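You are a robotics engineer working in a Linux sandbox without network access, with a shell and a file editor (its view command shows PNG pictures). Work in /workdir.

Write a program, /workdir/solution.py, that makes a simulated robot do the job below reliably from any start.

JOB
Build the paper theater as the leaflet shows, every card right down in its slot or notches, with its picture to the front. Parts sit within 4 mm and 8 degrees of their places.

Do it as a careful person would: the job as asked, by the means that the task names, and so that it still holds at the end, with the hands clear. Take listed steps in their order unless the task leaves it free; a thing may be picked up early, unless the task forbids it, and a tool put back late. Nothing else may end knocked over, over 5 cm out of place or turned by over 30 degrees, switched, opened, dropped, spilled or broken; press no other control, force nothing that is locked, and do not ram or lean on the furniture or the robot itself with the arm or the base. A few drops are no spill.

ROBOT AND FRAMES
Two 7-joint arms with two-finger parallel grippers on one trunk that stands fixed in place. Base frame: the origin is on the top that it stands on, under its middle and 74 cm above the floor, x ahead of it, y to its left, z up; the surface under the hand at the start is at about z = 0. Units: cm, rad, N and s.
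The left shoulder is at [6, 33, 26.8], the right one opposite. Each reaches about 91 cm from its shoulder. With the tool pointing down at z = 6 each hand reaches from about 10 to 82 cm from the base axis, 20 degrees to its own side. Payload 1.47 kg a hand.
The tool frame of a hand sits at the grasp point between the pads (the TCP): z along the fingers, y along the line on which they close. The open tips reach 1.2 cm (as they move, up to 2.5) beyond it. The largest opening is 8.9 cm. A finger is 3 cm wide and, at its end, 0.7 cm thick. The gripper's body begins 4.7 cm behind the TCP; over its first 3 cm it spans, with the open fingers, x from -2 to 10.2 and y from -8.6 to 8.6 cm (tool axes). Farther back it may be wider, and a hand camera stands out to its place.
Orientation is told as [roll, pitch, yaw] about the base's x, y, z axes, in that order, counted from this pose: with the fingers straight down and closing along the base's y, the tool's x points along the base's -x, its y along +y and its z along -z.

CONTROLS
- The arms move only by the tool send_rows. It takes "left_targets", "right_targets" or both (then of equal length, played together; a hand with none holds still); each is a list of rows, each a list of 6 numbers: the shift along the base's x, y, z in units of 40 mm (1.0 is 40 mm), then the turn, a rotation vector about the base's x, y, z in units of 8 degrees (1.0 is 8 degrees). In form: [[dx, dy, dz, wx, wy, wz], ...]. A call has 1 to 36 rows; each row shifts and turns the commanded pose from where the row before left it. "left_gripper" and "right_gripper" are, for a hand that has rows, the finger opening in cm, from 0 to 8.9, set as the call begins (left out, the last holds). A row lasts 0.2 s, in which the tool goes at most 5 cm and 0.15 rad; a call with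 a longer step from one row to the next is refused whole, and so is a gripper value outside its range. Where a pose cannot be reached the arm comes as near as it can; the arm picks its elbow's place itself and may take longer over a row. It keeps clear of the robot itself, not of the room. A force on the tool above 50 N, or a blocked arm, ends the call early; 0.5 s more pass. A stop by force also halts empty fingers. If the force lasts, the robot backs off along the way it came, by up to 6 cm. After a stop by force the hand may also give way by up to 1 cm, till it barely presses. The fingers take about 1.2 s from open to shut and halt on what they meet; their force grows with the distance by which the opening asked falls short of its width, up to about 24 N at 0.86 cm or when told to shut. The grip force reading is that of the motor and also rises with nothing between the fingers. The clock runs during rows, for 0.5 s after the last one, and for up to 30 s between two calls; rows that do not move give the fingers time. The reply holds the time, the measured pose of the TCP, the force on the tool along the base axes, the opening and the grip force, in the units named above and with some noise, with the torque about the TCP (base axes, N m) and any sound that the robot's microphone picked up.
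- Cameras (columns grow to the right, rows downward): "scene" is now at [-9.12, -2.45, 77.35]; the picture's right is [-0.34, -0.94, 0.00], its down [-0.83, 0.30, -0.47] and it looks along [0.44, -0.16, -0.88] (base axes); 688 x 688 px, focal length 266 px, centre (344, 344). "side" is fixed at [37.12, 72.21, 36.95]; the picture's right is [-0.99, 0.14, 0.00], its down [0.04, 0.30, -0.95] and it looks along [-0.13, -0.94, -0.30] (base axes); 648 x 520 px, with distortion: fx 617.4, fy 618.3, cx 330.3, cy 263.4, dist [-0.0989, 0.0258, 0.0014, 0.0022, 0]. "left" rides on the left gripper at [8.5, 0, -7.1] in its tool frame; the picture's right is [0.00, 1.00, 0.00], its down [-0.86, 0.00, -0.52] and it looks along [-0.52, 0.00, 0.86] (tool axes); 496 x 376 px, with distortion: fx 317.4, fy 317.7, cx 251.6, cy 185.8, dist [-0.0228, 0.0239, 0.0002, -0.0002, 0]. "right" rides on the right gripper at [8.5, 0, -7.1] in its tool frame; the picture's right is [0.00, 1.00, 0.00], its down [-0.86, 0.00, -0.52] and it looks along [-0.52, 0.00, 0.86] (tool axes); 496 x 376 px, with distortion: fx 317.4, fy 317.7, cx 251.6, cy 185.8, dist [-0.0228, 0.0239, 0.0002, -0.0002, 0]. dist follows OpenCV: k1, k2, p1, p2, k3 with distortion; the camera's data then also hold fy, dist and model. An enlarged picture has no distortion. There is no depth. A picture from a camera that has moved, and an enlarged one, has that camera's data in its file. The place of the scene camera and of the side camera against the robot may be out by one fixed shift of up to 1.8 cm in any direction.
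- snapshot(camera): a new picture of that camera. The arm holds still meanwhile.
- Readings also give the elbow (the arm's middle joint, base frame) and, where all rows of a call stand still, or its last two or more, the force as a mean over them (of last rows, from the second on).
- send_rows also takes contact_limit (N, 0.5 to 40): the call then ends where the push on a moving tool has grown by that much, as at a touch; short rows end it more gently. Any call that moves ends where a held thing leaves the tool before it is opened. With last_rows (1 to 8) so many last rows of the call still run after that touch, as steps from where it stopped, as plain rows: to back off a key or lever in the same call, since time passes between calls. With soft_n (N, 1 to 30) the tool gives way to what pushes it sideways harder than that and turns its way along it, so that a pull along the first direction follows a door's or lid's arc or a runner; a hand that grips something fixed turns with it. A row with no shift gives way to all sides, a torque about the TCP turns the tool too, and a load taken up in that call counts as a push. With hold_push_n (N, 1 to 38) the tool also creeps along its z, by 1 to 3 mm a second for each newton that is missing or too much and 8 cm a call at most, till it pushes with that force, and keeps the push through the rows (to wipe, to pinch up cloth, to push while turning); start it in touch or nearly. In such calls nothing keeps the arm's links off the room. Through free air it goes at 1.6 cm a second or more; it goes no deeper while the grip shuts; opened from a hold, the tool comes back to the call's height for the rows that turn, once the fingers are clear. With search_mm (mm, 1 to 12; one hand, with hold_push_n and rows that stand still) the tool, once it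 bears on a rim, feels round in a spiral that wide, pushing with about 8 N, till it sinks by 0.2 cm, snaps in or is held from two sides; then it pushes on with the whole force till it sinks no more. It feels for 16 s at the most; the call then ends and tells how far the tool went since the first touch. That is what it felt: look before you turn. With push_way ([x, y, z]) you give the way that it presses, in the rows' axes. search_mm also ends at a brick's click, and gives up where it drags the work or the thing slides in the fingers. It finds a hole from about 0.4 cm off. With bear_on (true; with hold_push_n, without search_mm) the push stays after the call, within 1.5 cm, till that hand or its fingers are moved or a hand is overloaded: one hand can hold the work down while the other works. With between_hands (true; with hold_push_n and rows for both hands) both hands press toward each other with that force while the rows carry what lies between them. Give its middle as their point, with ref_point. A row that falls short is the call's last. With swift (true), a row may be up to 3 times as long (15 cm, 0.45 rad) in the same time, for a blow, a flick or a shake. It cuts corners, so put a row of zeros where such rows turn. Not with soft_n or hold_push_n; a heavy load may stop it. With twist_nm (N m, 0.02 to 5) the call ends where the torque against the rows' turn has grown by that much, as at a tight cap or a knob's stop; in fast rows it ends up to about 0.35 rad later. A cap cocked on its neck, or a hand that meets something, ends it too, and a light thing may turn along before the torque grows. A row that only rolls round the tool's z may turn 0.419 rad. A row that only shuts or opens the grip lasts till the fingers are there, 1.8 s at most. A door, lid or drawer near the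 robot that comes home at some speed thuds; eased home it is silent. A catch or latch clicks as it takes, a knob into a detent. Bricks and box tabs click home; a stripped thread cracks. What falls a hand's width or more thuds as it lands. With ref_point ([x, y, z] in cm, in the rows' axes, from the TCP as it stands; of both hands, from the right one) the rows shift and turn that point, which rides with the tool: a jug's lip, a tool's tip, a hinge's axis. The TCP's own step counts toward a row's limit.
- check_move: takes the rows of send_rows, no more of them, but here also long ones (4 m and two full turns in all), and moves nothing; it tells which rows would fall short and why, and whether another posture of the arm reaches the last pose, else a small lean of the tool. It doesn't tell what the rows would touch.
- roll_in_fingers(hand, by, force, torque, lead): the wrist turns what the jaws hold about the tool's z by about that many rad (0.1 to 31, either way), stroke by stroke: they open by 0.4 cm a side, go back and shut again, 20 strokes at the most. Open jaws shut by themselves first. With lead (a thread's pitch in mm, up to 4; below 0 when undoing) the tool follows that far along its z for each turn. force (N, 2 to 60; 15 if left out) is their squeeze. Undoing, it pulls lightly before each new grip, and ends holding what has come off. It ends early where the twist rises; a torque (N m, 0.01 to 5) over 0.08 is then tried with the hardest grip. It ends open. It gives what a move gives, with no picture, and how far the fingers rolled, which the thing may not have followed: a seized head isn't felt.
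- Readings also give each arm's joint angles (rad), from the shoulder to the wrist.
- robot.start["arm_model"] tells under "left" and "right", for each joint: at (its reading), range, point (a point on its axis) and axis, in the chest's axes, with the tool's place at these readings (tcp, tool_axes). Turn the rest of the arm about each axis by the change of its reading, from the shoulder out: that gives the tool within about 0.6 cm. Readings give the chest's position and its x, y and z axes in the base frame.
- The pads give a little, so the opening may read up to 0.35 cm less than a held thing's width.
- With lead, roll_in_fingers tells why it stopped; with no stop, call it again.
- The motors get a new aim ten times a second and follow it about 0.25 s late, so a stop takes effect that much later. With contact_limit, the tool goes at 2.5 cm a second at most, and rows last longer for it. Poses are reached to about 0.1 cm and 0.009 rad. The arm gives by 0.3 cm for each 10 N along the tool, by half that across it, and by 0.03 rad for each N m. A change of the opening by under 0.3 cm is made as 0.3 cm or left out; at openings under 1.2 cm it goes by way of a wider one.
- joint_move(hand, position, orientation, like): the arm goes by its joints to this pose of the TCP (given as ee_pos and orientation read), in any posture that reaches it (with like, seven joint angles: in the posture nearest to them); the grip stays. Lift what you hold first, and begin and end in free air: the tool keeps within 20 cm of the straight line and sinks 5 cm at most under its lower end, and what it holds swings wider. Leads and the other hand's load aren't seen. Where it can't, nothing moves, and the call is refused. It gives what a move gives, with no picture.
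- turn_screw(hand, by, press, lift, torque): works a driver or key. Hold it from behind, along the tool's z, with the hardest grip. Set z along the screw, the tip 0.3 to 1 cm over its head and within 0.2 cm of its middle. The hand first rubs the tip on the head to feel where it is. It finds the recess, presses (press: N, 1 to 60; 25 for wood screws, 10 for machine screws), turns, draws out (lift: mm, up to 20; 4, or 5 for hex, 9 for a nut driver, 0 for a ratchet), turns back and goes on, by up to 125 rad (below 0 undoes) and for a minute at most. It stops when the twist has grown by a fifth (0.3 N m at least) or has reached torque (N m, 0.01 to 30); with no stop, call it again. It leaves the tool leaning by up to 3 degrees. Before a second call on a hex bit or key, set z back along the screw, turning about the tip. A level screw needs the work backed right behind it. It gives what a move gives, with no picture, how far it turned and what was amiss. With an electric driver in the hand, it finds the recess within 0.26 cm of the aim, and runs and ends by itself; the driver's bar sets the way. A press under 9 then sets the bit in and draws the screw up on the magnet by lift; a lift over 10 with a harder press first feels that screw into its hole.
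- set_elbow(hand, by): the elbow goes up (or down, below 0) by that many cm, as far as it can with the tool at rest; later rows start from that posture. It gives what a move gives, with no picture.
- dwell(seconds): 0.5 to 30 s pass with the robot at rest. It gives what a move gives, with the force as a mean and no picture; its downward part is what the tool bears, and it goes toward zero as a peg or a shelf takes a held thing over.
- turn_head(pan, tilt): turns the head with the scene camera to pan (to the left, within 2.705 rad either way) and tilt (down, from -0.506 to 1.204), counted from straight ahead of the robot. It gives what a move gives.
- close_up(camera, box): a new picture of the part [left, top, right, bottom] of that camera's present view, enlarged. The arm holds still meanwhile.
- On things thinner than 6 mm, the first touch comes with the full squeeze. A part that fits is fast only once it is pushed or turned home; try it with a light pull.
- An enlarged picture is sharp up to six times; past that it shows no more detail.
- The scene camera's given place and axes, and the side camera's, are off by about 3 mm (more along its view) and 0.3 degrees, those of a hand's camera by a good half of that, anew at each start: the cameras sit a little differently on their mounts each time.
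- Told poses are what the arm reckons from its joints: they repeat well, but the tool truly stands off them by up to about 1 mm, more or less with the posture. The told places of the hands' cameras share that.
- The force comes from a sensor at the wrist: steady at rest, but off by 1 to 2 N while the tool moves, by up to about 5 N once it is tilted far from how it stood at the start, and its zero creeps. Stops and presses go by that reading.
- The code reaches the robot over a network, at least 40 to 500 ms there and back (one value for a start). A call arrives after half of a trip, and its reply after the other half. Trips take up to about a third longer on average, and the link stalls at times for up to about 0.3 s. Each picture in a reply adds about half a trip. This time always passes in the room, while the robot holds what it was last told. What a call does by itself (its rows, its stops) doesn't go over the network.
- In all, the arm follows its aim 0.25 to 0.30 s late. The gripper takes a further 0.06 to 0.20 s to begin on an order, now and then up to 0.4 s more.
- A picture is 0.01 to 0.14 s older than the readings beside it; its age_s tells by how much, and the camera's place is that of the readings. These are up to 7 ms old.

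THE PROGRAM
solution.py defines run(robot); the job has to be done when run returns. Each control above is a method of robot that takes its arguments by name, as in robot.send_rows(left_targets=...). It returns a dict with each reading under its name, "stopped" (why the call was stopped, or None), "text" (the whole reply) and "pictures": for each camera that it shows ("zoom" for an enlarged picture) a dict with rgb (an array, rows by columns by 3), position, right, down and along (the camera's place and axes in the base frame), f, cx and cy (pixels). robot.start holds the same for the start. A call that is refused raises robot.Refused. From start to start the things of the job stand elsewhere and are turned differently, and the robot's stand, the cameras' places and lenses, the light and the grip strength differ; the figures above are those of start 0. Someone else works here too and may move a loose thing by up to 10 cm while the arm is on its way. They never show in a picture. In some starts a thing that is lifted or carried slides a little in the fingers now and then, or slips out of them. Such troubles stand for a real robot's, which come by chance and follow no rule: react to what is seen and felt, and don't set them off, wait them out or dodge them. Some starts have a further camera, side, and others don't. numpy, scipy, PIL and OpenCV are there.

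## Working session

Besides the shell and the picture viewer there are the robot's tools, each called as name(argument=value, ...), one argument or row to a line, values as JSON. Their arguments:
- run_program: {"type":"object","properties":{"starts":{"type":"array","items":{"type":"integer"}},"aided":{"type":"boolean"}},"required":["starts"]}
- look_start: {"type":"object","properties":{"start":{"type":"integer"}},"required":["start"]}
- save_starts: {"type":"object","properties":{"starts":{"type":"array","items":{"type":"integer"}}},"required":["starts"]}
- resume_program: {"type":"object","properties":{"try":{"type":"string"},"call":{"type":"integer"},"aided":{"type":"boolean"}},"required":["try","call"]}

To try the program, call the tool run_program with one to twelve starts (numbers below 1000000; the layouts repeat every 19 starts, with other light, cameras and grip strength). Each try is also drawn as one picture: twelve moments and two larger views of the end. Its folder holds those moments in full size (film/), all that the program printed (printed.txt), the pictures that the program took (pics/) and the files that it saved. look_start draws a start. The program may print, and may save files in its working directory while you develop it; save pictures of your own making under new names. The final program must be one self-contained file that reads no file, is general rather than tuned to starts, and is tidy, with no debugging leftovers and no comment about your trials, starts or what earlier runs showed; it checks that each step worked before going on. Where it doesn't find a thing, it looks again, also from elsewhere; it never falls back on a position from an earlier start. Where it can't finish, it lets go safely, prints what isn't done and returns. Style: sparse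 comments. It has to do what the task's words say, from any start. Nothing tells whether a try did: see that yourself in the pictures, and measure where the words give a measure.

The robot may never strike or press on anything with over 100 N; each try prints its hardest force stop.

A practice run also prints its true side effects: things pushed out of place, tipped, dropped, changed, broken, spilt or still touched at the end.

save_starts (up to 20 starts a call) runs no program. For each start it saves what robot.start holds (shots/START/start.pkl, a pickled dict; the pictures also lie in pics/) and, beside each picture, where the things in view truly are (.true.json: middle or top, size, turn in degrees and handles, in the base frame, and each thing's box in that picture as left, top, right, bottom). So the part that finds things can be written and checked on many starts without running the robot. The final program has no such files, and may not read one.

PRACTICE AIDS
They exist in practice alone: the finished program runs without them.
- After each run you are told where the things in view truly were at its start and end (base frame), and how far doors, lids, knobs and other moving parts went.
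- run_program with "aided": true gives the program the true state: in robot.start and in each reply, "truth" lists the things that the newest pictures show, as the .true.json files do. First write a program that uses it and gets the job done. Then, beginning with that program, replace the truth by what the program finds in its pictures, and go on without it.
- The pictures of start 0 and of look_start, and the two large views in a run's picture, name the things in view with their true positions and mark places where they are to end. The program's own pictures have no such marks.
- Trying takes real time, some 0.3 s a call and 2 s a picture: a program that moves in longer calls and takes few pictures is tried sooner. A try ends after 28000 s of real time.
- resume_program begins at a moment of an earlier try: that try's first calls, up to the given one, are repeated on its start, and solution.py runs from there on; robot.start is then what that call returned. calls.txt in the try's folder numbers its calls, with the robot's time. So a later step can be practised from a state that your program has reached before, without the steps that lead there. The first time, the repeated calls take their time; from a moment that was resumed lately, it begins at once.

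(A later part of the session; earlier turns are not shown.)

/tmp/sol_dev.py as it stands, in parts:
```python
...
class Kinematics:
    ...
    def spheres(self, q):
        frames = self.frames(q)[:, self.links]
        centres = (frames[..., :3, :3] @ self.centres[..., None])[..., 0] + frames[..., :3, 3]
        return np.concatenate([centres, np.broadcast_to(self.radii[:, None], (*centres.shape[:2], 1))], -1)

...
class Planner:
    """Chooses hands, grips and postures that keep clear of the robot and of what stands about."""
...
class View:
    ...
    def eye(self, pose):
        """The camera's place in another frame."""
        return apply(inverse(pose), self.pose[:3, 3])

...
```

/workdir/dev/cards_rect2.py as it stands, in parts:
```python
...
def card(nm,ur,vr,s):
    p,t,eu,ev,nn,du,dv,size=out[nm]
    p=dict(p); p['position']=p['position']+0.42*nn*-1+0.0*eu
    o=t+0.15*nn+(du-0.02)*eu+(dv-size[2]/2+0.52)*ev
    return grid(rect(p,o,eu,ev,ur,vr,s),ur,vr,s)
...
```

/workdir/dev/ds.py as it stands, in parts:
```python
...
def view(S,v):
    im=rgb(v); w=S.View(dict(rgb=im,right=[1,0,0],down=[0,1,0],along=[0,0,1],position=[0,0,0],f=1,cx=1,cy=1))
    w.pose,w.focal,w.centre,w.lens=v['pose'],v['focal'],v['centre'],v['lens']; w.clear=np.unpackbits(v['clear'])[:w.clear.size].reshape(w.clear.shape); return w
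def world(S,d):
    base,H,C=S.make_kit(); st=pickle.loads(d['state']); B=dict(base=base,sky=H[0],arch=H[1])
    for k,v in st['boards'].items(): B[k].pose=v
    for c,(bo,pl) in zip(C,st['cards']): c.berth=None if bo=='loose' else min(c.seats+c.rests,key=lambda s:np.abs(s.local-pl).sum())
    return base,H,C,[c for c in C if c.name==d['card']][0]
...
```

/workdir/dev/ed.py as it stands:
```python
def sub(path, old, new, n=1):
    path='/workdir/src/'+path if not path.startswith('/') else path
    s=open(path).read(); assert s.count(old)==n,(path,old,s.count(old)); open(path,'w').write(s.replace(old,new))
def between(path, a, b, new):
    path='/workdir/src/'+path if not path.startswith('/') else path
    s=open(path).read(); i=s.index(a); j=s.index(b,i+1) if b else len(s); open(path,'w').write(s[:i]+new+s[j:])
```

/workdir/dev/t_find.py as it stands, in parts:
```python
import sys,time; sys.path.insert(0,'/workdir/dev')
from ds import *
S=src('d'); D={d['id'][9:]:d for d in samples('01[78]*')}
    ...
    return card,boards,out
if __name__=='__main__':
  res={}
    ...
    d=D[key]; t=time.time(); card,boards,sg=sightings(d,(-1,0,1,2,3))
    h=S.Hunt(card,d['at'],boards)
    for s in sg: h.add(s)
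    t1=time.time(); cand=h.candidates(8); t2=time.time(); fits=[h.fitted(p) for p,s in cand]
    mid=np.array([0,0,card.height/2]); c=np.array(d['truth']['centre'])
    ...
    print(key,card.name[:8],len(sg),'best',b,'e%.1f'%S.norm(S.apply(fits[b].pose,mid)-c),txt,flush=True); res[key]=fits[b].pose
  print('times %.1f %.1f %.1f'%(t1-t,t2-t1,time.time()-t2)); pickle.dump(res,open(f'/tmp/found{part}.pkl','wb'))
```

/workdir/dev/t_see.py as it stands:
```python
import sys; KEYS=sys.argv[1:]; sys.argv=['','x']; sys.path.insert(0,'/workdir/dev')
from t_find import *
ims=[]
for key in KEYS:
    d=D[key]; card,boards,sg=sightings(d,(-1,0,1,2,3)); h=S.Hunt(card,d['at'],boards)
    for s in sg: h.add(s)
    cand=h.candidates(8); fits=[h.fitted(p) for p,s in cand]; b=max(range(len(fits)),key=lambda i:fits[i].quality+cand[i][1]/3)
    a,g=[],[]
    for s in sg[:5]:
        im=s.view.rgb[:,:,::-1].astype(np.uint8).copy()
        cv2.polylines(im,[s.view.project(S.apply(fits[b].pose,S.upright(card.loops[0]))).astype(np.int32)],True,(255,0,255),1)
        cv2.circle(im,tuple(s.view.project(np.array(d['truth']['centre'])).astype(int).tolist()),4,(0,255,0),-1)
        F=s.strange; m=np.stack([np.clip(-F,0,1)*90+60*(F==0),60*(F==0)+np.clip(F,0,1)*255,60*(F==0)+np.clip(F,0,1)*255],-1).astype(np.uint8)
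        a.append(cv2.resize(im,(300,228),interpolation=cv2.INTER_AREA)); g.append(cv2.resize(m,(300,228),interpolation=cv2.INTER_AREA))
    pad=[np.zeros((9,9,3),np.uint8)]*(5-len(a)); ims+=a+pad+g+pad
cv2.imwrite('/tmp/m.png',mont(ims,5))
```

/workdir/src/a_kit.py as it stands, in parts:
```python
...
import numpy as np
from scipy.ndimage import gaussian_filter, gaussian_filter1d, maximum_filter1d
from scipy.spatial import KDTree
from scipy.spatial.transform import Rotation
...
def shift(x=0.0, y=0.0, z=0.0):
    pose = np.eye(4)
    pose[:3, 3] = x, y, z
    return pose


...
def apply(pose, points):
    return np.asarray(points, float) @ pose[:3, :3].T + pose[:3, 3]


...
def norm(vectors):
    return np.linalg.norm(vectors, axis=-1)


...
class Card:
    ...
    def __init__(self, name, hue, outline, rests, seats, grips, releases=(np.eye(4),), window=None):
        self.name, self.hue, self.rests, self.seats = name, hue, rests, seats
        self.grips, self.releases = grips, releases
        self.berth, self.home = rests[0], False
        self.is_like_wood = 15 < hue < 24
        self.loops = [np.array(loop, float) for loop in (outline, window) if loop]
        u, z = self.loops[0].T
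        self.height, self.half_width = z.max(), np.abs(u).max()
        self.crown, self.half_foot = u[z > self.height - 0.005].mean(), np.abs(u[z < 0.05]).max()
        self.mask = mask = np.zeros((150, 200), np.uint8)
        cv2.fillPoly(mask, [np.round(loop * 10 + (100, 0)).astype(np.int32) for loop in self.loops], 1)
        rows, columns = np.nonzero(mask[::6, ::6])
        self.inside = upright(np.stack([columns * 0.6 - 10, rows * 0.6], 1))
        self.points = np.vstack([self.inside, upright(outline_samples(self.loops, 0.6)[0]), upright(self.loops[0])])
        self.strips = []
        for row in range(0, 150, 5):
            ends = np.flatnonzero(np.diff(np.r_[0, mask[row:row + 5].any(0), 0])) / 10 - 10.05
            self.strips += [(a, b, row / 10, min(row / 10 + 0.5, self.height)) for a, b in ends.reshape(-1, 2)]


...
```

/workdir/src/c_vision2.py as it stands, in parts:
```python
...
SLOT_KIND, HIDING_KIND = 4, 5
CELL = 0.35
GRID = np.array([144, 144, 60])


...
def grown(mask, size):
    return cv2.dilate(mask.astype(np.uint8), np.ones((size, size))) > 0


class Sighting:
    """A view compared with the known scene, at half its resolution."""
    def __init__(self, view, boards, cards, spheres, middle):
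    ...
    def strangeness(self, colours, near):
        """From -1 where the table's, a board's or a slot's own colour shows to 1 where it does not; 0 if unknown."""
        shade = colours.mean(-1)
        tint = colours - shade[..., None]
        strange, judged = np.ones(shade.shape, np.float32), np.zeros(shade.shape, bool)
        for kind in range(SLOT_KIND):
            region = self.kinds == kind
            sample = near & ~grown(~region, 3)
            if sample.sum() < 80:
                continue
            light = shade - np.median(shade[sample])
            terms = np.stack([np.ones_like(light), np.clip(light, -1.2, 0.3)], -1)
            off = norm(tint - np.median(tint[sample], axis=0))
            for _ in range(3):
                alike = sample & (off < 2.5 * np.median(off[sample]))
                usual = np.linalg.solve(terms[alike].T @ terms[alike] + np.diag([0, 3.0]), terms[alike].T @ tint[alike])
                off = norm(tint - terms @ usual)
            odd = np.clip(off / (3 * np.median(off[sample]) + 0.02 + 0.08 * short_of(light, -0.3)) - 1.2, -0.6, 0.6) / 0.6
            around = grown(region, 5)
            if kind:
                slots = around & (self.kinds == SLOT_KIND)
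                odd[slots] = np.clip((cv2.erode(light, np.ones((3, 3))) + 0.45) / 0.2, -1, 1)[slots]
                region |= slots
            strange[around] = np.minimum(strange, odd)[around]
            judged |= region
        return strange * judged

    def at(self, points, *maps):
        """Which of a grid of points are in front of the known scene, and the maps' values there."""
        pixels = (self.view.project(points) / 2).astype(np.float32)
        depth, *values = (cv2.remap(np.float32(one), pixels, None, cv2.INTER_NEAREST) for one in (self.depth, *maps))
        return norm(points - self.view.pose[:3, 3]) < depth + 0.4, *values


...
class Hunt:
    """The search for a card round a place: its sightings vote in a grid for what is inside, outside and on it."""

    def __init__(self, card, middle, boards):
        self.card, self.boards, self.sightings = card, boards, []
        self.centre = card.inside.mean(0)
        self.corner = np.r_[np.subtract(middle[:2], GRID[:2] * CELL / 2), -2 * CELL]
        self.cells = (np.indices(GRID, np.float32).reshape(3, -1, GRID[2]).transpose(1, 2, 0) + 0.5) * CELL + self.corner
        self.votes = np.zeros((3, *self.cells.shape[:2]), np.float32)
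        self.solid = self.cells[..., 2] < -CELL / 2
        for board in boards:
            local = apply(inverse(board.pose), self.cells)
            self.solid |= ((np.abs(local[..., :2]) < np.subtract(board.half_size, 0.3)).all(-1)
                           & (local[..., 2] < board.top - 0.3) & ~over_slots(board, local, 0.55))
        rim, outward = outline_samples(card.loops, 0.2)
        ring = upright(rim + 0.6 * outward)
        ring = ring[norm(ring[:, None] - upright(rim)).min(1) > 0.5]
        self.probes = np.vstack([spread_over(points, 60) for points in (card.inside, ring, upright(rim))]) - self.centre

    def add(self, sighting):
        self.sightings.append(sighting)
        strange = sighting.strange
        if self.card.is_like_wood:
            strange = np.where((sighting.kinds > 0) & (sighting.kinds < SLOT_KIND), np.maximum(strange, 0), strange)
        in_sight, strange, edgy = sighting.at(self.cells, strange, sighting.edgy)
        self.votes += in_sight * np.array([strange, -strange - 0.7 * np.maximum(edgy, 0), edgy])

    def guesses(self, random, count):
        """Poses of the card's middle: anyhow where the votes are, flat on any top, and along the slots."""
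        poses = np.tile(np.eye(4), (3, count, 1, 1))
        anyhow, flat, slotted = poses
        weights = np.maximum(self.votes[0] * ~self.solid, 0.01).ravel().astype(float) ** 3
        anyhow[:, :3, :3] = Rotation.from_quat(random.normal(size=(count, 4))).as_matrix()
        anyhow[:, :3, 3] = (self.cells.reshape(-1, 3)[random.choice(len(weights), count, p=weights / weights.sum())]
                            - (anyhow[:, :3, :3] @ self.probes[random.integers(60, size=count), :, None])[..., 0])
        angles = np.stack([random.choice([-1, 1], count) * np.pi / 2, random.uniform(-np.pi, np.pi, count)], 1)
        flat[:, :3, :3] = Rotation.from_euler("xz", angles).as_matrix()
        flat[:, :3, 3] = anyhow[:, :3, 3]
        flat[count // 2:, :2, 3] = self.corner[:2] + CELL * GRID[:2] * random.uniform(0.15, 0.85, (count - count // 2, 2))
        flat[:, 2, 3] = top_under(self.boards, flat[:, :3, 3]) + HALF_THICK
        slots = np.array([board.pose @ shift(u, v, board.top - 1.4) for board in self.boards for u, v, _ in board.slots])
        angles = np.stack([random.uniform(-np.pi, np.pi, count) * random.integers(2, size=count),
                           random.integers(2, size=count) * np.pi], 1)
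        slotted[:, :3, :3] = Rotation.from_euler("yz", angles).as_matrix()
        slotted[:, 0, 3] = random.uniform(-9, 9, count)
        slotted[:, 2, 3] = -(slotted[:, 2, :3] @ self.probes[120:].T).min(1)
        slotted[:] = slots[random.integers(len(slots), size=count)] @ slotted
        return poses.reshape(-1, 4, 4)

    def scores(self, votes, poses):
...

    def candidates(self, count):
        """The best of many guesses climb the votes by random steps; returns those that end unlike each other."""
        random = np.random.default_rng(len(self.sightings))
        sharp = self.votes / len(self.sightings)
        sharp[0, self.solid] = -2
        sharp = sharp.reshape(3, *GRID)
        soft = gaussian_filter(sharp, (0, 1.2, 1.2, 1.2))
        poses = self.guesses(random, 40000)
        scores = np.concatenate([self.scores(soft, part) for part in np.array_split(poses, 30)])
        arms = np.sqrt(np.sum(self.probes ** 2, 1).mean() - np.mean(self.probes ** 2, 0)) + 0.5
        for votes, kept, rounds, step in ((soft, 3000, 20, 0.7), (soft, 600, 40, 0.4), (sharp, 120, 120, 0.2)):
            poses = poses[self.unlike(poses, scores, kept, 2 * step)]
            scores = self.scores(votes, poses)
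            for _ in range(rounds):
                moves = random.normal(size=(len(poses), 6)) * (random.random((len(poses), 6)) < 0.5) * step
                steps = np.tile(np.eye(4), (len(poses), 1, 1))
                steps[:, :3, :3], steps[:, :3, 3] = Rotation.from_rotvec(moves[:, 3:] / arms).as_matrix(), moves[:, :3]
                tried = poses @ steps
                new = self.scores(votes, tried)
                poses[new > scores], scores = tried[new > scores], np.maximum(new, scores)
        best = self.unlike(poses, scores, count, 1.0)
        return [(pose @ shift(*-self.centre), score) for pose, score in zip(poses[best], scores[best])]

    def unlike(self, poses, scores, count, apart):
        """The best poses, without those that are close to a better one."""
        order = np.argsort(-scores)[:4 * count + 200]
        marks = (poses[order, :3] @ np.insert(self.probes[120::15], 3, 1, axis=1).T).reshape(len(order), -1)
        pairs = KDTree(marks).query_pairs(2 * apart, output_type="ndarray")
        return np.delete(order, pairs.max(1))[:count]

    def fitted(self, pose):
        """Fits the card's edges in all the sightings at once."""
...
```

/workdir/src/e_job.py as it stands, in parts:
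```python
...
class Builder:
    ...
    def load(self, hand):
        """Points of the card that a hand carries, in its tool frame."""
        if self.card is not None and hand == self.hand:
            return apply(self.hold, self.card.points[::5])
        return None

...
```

View /tmp/m.png

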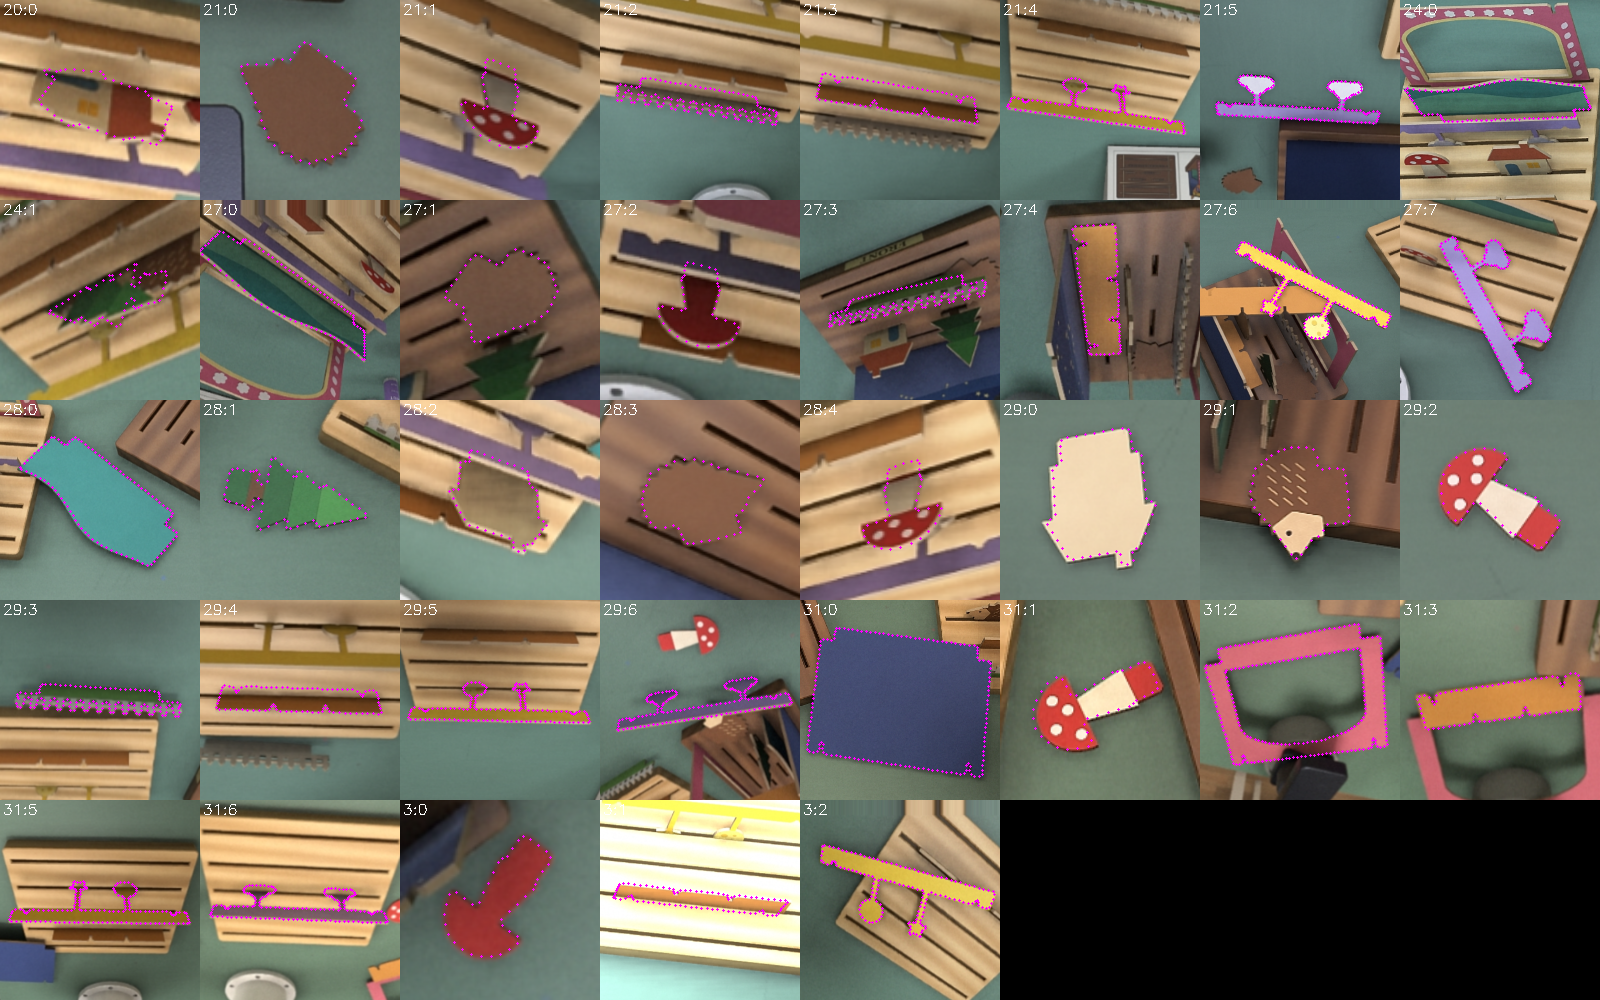

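```bash
cd /workdir && export OMP_NUM_THREADS=1 OPENBLAS_NUM_THREADS=1 && python3 - <<'E'
import sys; sys.path.insert(0,'/workdir/dev')
from ed import *
sub('a_kit.py','15 < hue < 24','15 < hue < 50')
sub('c_vision2.py',"np.maximum(strange, 0), strange)","np.maximum(strange, 0.15 * strange), strange)")
sub('c_vision2.py',"np.array([strange, -strange - 0.7 * np.maximum(edgy, 0), edgy])","np.array([strange, -np.maximum(strange, 0) - 0.7 * np.maximum(edgy, 0), edgy])")
sub('c_vision2.py',"""        weights = np.maximum(self.votes[0] * ~self.solid, 0.01).ravel().astype(float) ** 3
""","""        inside = (self.votes[0] * ~self.solid).reshape(GRID)
        weights = np.maximum(inside - np.maximum(uniform_filter(inside, 21), 0), 0.01).ravel().astype(float) ** 3
""")
sub('a_kit.py','maximum_filter1d\n','maximum_filter1d, uniform_filter\n')
sub('c_vision2.py',"        return poses.reshape(-1, 4, 4)\n","        return poses\n")
between('c_vision2.py',"    def candidates(self","    def unlike(",'''    def candidates(self, count):
        """The best guesses of each sort climb the votes by random steps; yields those that end unlike each other."""
        random = np.random.default_rng(len(self.sightings))
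        sharp = self.votes / len(self.sightings)
        sharp[0] -= 2 * self.solid + 0.008 * norm(self.cells[..., :2] - self.middle[:2])
        sharp = sharp.reshape(3, *GRID)
        soft = gaussian_filter(sharp, (0, 0.9, 0.9, 0.9))
        arms = np.sqrt(np.sum(self.probes ** 2, 1).mean() - np.mean(self.probes ** 2, 0)) + 0.5
        for poses, boldness in zip(self.guesses(random, 50000), (1, 0.6, 0.5)):
            scores = np.concatenate([self.scores(soft, part) for part in np.array_split(poses, 12)])
            for votes, kept, rounds, step in ((soft, 2000, 20, 0.7), (soft, 400, 40, 0.4), (sharp, 80, 100, 0.2)):
                poses = poses[self.unlike(poses, scores, kept, 2 * step)]
                scores = self.scores(votes, poses)
                for _ in range(rounds):
                    moves = random.normal(size=(len(poses), 6)) * random.integers(2, size=(len(poses), 6)) * step * boldness
                    steps = np.tile(np.eye(4), (len(poses), 1, 1))
                    steps[:, :3, :3], steps[:, :3, 3] = Rotation.from_rotvec(moves[:, 3:] / arms).as_matrix(), moves[:, :3]
                    tried = poses @ steps
                    new = self.scores(votes, tried)
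                    poses[new > scores], scores = tried[new > scores], np.maximum(new, scores)
            for best in self.unlike(poses, scores, count, 1.0):
                yield poses[best] @ shift(*-self.centre), scores[best]

''')
sub('c_vision2.py',"self.card, self.boards, self.sightings = card, boards, []","self.card, self.middle, self.boards, self.sightings = card, middle, boards, []")
between('/workdir/dev/t_find.py',"    t1=time.time()","  print('times",'''    t1=time.time(); cand=list(h.candidates(6)); t2=time.time(); fits=[h.fitted(p) for p,s in cand]
    ref=S.apply(pickle.load(open('/workdir/dev/ref.pkl','rb'))[key],card.points[::7])
    def err(p): return S.norm(S.apply(p,card.points)[None]-ref[:,None]).min(1).max()
    rows=sorted([(f.quality+s/3,s,f.quality,f.count,err(f.pose),i) for i,((p,s),f) in enumerate(zip(cand,fits))],reverse=True)
    good=[r for r in rows if r[4]<0.75]; bad=[r for r in rows if r[4]>1.5]; fm=lambda r:'%.2f s%.2f q%.2f n%d e%.1f i%d'%r[0] if r else '-'
    print(key,card.name[:8],'OK  ' if rows[0][4]<0.75 else 'FAIL',fm(good),' | bad',fm(bad),flush=True); res[key]=fits[rows[0][5]].pose
''')
E
cat > dev/r_find.sh <<'E'
export OMP_NUM_THREADS=1 OPENBLAS_NUM_THREADS=1; cd /workdir; (python3 dev/t_find.py 0 "$@" > /tmp/o0 2>&1 & python3 dev/t_find.py 1 "$@" > /tmp/o1 2>&1; wait); sort -n /tmp/o0 /tmp/o1
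E
bash dev/r_find.sh
```

```text
times 1.8 1.4 1.8
times 2.4 1.7 1.2
3:0 toadstoo OK   1.47 s1.76 q0.88 n290 e0.2 i6  | bad 0.70 s0.84 q0.41 n161 e2.3 i4
3:1 right ra FAIL -  | bad 0.69 s0.10 q0.66 n98 e27.3 i6
3:2 moon han OK   1.20 s0.99 q0.87 n710 e0.0 i0  | bad 0.78 s0.56 q0.59 n472 e5.2 i3
20:0 cottage FAIL -  | bad 0.78 s0.22 q0.71 n140 e36.3 i1
21:0 hedgehog OK   1.33 s1.65 q0.78 n386 e0.1 i6  | bad 0.54 s-0.06 q0.57 n104 e14.3 i12
21:1 toadstoo OK   0.96 s0.40 q0.83 n223 e0.2 i12  | bad 0.67 s0.60 q0.47 n239 e15.6 i2
21:2 fence OK   0.91 s0.37 q0.79 n739 e0.2 i13  | bad 0.75 s0.39 q0.62 n321 e30.1 i11
21:3 right ra FAIL 0.74 s0.27 q0.65 n265 e0.3 i14  | bad 0.81 s0.54 q0.63 n214 e22.7 i3
21:4 moon han OK   0.89 s0.56 q0.71 n536 e0.2 i12  | bad 0.78 s0.46 q0.63 n648 e1.5 i2
21:5 cloud ha OK   1.30 s1.33 q0.86 n886 e0.0 i7  | bad 0.75 s0.47 q0.59 n494 e3.9 i1
24:0 hill OK   0.74 s0.28 q0.65 n238 e0.2 i12  | bad 0.65 s0.36 q0.53 n239 e24.1 i0
24:1 pine tre FAIL -  | bad 0.74 s0.32 q0.63 n224 e1.5 i16
27:0 hill OK   0.96 s0.55 q0.78 n359 e0.7 i12  | bad 0.85 s0.48 q0.69 n385 e1.7 i1
27:1 hedgehog OK   0.81 s0.17 q0.76 n291 e0.0 i6  | bad 0.57 s-0.04 q0.59 n143 e5.9 i16
27:2 toadstoo OK   1.07 s0.52 q0.90 n334 e0.0 i12  | bad 0.78 s0.62 q0.57 n233 e15.9 i1
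27:3 fence FAIL -  | bad 0.81 s0.41 q0.67 n336 e33.6 i9
27:4 left rai OK   1.06 s0.46 q0.91 n328 e0.0 i6  | bad 0.65 s0.39 q0.52 n273 e2.8 i3
27:6 moon han OK   1.02 s0.45 q0.87 n1087 e0.0 i1  | bad 0.56 s0.37 q0.44 n127 e12.4 i5
27:7 cloud ha OK   1.31 s1.34 q0.87 n1060 e0.0 i6  | bad 0.69 s0.40 q0.56 n678 e3.9 i9
28:0 hill OK   1.14 s1.22 q0.73 n524 e0.1 i6  | bad 0.62 s0.07 q0.60 n190 e27.6 i13
28:1 pine tre OK   1.07 s0.84 q0.79 n336 e0.1 i6  | bad 0.70 s0.49 q0.54 n221 e31.6 i9
28:2 cottage FAIL -  | bad 0.64 s0.42 q0.50 n156 e1.7 i13
28:3 hedgehog FAIL -  | bad 0.82 s0.61 q0.61 n206 e20.8 i4
28:4 toadstoo FAIL -  | bad 0.72 s0.56 q0.54 n184 e12.7 i5
29:0 cottage OK   1.30 s1.71 q0.73 n396 e0.0 i0  | bad 0.56 s-0.08 q0.58 n137 e18.8 i12
29:1 hedgehog OK   0.98 s0.41 q0.84 n347 e0.0 i7  | bad 0.66 s0.44 q0.51 n106 e27.5 i1
29:2 toadstoo OK   1.34 s1.69 q0.77 n374 e0.0 i6  | bad 0.66 s0.85 q0.38 n126 e2.6 i2
29:3 fence OK   1.21 s1.27 q0.79 n655 e0.3 i0  | bad 0.93 s0.94 q0.61 n509 e2.3 i4
29:4 right ra FAIL -  | bad 0.57 s0.24 q0.49 n426 e3.1 i17
29:5 moon han OK   1.09 s0.52 q0.92 n692 e0.0 i12  | bad 0.64 s0.11 q0.60 n453 e5.2 i15
29:6 cloud ha OK   1.16 s0.77 q0.91 n904 e0.0 i0  | bad 0.68 s0.18 q0.61 n127 e27.0 i2
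31:0 night sk OK   1.21 s1.09 q0.85 n835 e0.0 i6  | bad 0.63 s0.30 q0.53 n236 e37.3 i5
31:1 toadstoo OK   1.23 s1.60 q0.69 n339 e0.2 i6  | bad 0.69 s0.83 q0.41 n177 e2.0 i2
31:2 stage ar FAIL -  | bad 0.44 s-0.05 q0.46 n68 e16.1 i3
31:3 left rai FAIL -  | bad 0.70 s0.23 q0.62 n138 e24.8 i5
31:5 moon han OK   1.07 s0.64 q0.86 n655 e0.0 i12  | bad 0.61 s0.25 q0.52 n278 e25.6 i0
31:6 cloud ha OK   0.93 s0.49 q0.77 n601 e0.2 i13  | bad 0.56 s0.12 q0.52 n67 e31.4 i1
```

```bash
cd /workdir && ls runs/018_start20/pics | head -8; cat runs/018_start20/pics/$(ls runs/018_start20/pics | grep zoom.json | head -1) | head -c 600; cat dev/layouts.py | head -40
```

```text
000_left.json
000_left.png
000_right.json
000_right.png
000_scene.json
000_scene.png
000_side.json
000_side.png
{"position": [-8.06, -0.01, 77.97], "right": [-0.0008, -1.0, 0.0], "down": [-0.8409, 0.0007, -0.5412], "along": [0.5412, -0.0005, -0.8409], "f": 817.9, "cx": 289.1, "cy": 222.4, "age_s": 0.02}import sys,json,glob,pickle,numpy as np
def things(s):
    th={}
    for f in glob.glob(f'/workdir/shots/{s}/pics/*.true.json'):
        for t in json.load(open(f))['things']: th[(t['name'],tuple(t['centre']))]=t
    return list(th.values())
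def poses(T):
    g=lambda n:[t for t in T if t['name']==n][0]
    b=g('theater base'); out={'base':(b['centre'][0],b['centre'][1],np.radians(b['yaw']))}
    c=g('cloud hanger'); out['arch']=(c['centre'][0],c['centre'][1],np.radians(c['yaw']))
    c=g('moon hanger'); a=np.radians(c['yaw']); out['sky']=(c['centre'][0]+3.6*np.sin(a),c['centre'][1]-3.6*np.cos(a),a)
    return out
def src(upto='z'):
    import types
    m=types.ModuleType('sol'); code=''.join(open(f).read() for f in sorted(glob.glob('/workdir/src/*.py')) if f.split('/')[-1][0]<=upto)
    open('/tmp/sol_dev.py','w').write(code)
    exec(compile(code,'/tmp/sol_dev.py','exec'),m.__dict__); return m
def start(s): return pickle.load(open(f'/workdir/shots/{s}/start.pkl','rb'))
```

```bash
cd /workdir && export OMP_NUM_THREADS=1 OPENBLAS_NUM_THREADS=1 && python3 - <<'E'
import sys; sys.path.insert(0,'/workdir/dev')
from ed import *
sub('c_vision2.py',"        return strange * judged\n","""        rims = grown(self.kinds == 0, 3) & grown((self.kinds > 0) & (self.kinds < SLOT_KIND), 3)
        return np.where(rims, np.minimum(strange, 0), strange) * judged

    def shows_things_at(self, points):
        things = grown(~grown(self.strange < 0.3, 3), 7)
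        return self.at(points, things)[1] > 0
""")
sub('c_vision2.py',"def __init__(self, card, middle, boards):","def __init__(self, card, middle, boards, overview):")
sub('c_vision2.py',"        self.solid = self.cells","        self.free = ~overview.shows_things_at(self.cells)\n        self.solid = self.cells")
sub('c_vision2.py',"self.votes += in_sight * np","self.votes += (in_sight & self.free) * np")
sub('c_vision2.py',"for poses, boldness in zip(self.guesses(random, 50000), (1, 0.6, 0.5)):","for poses, freedom in zip(self.guesses(random, 50000), (np.ones(6), IN_PLANE, IN_PLANE)):")
sub('c_vision2.py',"* step * boldness","* step * freedom")
sub('c_vision2.py',"CELL = 0.35\n","CELL = 0.35\nIN_PLANE = np.array([1, 0.1, 1, 0.1, 1, 0.1])\n")
sub('c_vision2.py',"""            around = grown(region, 5)
""","""            odd = np.maximum(odd, np.clip((np.abs(light) - 0.6) / 0.3, -1, 0.3 if kind else -1))
            around = grown(region, 5)
""")
sub('/workdir/dev/t_find.py',"if __name__","""def overview(d):
    import types
    k=d['id'][9:].split(':')[0]+':0'; d=D[k]; base,H,C,card=world(S,d); P=S.Planner(d['start'],base,C)
    card.berth=types.SimpleNamespace(pose=pickle.load(open('/workdir/dev/ref.pkl','rb'))[k])
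    sph=np.vstack([S.MAST_SPHERES]+[P.arms[h].spheres(d['joints'][h][None])[0] for h in S.HANDS])+(0,0,0,1)
    return S.Sighting(view(S,d['views'][0]),[base,*H],[k for k in C if k.berth],sph,np.array([25,0,0]))
if __name__""")
sub('/workdir/dev/t_find.py',"S.Hunt(card,d['at'],boards)","S.Hunt(card,d['at'],boards,overview(d))")
sub('/workdir/dev/t_see.py',"S.Hunt(card,d['at'],boards)","S.Hunt(card,d['at'],boards,overview(d))")
sub('/workdir/dev/t_see.py',"h.candidates(8)","list(h.candidates(6))")
E
bash dev/r_find.sh
```

```text
times 2.2 2.8 1.6
times 2.9 1.9 2.0
3:0 toadstoo OK   1.48 s1.78 q0.88 n290 e0.2 i0  | bad 0.46 s-0.03 q0.47 n42 e7.9 i11
3:1 right ra OK   0.83 s-0.05 q0.85 n465 e0.6 i15  | bad 0.56 s0.35 q0.45 n77 e23.2 i2
3:2 moon han OK   1.19 s0.97 q0.87 n710 e0.0 i0  | bad 0.73 s0.62 q0.52 n456 e1.8 i2
20:0 cottage FAIL -  | bad 0.55 s0.23 q0.47 n132 e19.4 i0
21:0 hedgehog OK   1.32 s1.62 q0.78 n385 e0.1 i0  | bad 0.63 s-0.08 q0.66 n94 e14.2 i16
21:1 toadstoo OK   0.99 s0.48 q0.83 n226 e0.2 i12  | bad 0.68 s0.55 q0.49 n148 e11.4 i2
21:2 fence OK   0.93 s0.38 q0.80 n531 e0.5 i12  | bad 0.67 s0.17 q0.61 n505 e1.6 i14
21:3 right ra OK   0.74 s0.28 q0.64 n261 e0.2 i12  | bad 0.63 s0.38 q0.50 n15 e26.4 i3
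21:4 moon han OK   0.91 s0.51 q0.74 n561 e0.2 i12  | bad 0.45 s0.28 q0.36 n437 e4.7 i5
21:5 cloud ha OK   1.29 s1.29 q0.86 n886 e0.0 i7  | bad 0.69 s0.29 q0.59 n495 e3.9 i8
24:0 hill OK   0.78 s0.30 q0.68 n246 e0.2 i12  | bad 0.64 s-0.20 q0.70 n43 e38.1 i9
24:1 pine tre FAIL 0.71 s0.37 q0.59 n203 e0.7 i16  | bad 0.76 s0.34 q0.65 n237 e1.7 i4
27:0 hill OK   1.05 s0.55 q0.87 n407 e0.3 i12  | bad 0.85 s0.51 q0.68 n383 e1.7 i13
27:1 hedgehog OK   0.82 s0.18 q0.76 n290 e0.0 i6  | bad 0.77 s0.22 q0.69 n139 e24.9 i1
27:2 toadstoo OK   1.08 s0.52 q0.91 n337 e0.2 i12  | bad 0.63 s0.40 q0.49 n94 e19.5 i2
27:3 fence FAIL -  | bad 0.61 s0.11 q0.58 n199 e23.9 i1
27:4 left rai OK   1.07 s0.48 q0.91 n328 e0.0 i6  | bad 0.66 s0.29 q0.56 n214 e1.9 i11
27:6 moon han OK   1.02 s0.45 q0.87 n1089 e0.0 i3  | bad 0.50 s0.36 q0.38 n124 e14.8 i5
27:7 cloud ha OK   1.31 s1.32 q0.87 n1061 e0.0 i6  | bad 0.75 s0.09 q0.72 n310 e29.7 i1
28:0 hill OK   1.12 s1.16 q0.73 n524 e0.1 i0  | bad 0.69 s0.72 q0.45 n322 e2.3 i3
28:1 pine tre OK   1.10 s0.91 q0.80 n338 e0.2 i6  | bad 0.47 s0.29 q0.37 n141 e22.5 i5
28:2 cottage OK   0.93 s0.32 q0.82 n227 e0.2 i12  | bad 0.68 s0.45 q0.53 n221 e2.2 i0
28:3 hedgehog OK   0.78 s0.24 q0.70 n238 e0.1 i6  | bad 0.64 s0.32 q0.53 n78 e20.3 i5
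28:4 toadstoo FAIL -  | bad 0.70 s0.61 q0.49 n150 e12.0 i2
29:0 cottage OK   1.30 s1.72 q0.73 n395 e0.0 i0  | bad 0.60 s0.83 q0.33 n178 e2.7 i4
29:1 hedgehog OK   0.99 s0.41 q0.85 n352 e0.0 i7  | bad 0.52 s0.32 q0.41 n136 e3.3 i3
29:2 toadstoo OK   1.33 s1.67 q0.77 n374 e0.2 i6  | bad 0.91 s1.25 q0.49 n247 e2.1 i2
29:3 fence OK   1.23 s1.27 q0.80 n664 e0.3 i0  | bad 0.92 s0.92 q0.62 n510 e2.3 i3
29:4 right ra FAIL 0.65 s0.34 q0.54 n220 e0.1 i13  | bad 0.54 s0.14 q0.50 n226 e2.2 i16
29:5 moon han OK   1.07 s0.46 q0.92 n693 e0.0 i0  | bad 0.70 s0.10 q0.67 n505 e2.0 i14
29:6 cloud ha OK   1.17 s0.80 q0.90 n901 e0.2 i0  | bad 0.75 s0.25 q0.67 n634 e3.9 i2
31:0 night sk OK   1.20 s1.04 q0.85 n835 e0.0 i0  | bad 0.60 s0.30 q0.50 n320 e5.0 i6
31:1 toadstoo OK   1.23 s1.61 q0.69 n338 e0.2 i0  | bad 0.72 s0.74 q0.47 n189 e2.2 i2
31:2 stage ar FAIL -  | bad 0.46 s-0.07 q0.49 n50 e26.4 i3
31:3 left rai FAIL -  | bad 0.67 s0.26 q0.58 n57 e23.7 i3
31:5 moon han OK   1.05 s0.59 q0.85 n651 e0.0 i12  | bad 0.65 s0.14 q0.61 n447 e5.2 i17
31:6 cloud ha OK   0.93 s0.50 q0.76 n596 e0.1 i12  | bad 0.58 s0.08 q0.55 n240 e32.6 i5
```

```bash
cd /workdir && export OMP_NUM_THREADS=1 OPENBLAS_NUM_THREADS=1 && python3 - <<'E'
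import sys; sys.path.insert(0,'/workdir/dev')
from ed import *
sub('c_vision2.py',"kept, 2 * step)]","kept, 0.6 + step)]")
sub('c_vision2.py',"for best in self.unlike(poses, scores, count, 1.0):","for best in {*self.unlike(poses, scores, 4, 0.8), *self.unlike(poses, scores, 4, 4)}:")
sub('c_vision2.py',"def candidates(self, count):","def candidates(self):")
sub('/workdir/dev/t_find.py',"candidates(6)","candidates()")
sub('/workdir/dev/t_see.py',"candidates(6)","candidates()")
sub('/workdir/dev/t_find.py',"'OK  ' if rows[0][4]<0.75 else 'FAIL'","'OK  ' if rows[0][4]<0.75 else 'FAIL best '+fm(rows)+' good'")
E
bash dev/r_find.sh 20:0 24:1 27:3 28:4 29:4 31:2 31:3 3:1 21:3 28:3; python3 dev/t_see.py 27:3 29:4 31:2
```

```text
times 2.1 1.5 0.9
times 2.2 1.4 0.7
3:1 right ra OK   0.83 s-0.05 q0.85 n467 e0.6 i15  | bad 0.70 s0.38 q0.58 n19 e28.1 i3
20:0 cottage FAIL best 0.74 s0.07 q0.72 n218 e1.2 i9 good -  | bad 0.59 s0.21 q0.52 n171 e18.5 i3
21:3 right ra OK   0.73 s0.23 q0.66 n266 e0.3 i14  | bad 0.62 s-0.09 q0.65 n218 e26.6 i11
24:1 pine tre FAIL best 1.05 s0.39 q0.92 n307 e1.4 i14 good -  | bad 0.65 s0.35 q0.54 n173 e1.9 i2
27:3 fence FAIL best 0.53 s0.11 q0.50 n159 e24.4 i3 good -  | bad 0.53 s0.11 q0.50 n159 e24.4 i3
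28:3 hedgehog OK   0.79 s0.21 q0.72 n243 e0.1 i7  | bad 0.51 s0.29 q0.41 n110 e19.1 i6
28:4 toadstoo FAIL best 0.78 s0.59 q0.58 n183 e14.3 i5 good -  | bad 0.78 s0.59 q0.58 n183 e14.3 i5
29:4 right ra FAIL best 0.75 s0.49 q0.58 n506 e1.5 i0 good 0.65 s0.26 q0.56 n229 e0.3 i11  | bad 0.53 s0.18 q0.47 n458 e2.3 i5
31:2 stage ar FAIL best 0.46 s-0.07 q0.49 n50 e26.4 i1 good -  | bad 0.46 s-0.07 q0.49 n50 e26.4 i1
31:3 left rai FAIL best 0.66 s0.27 q0.57 n143 e24.1 i3 good -  | bad 0.66 s0.27 q0.57 n143 e24.1 i3
```

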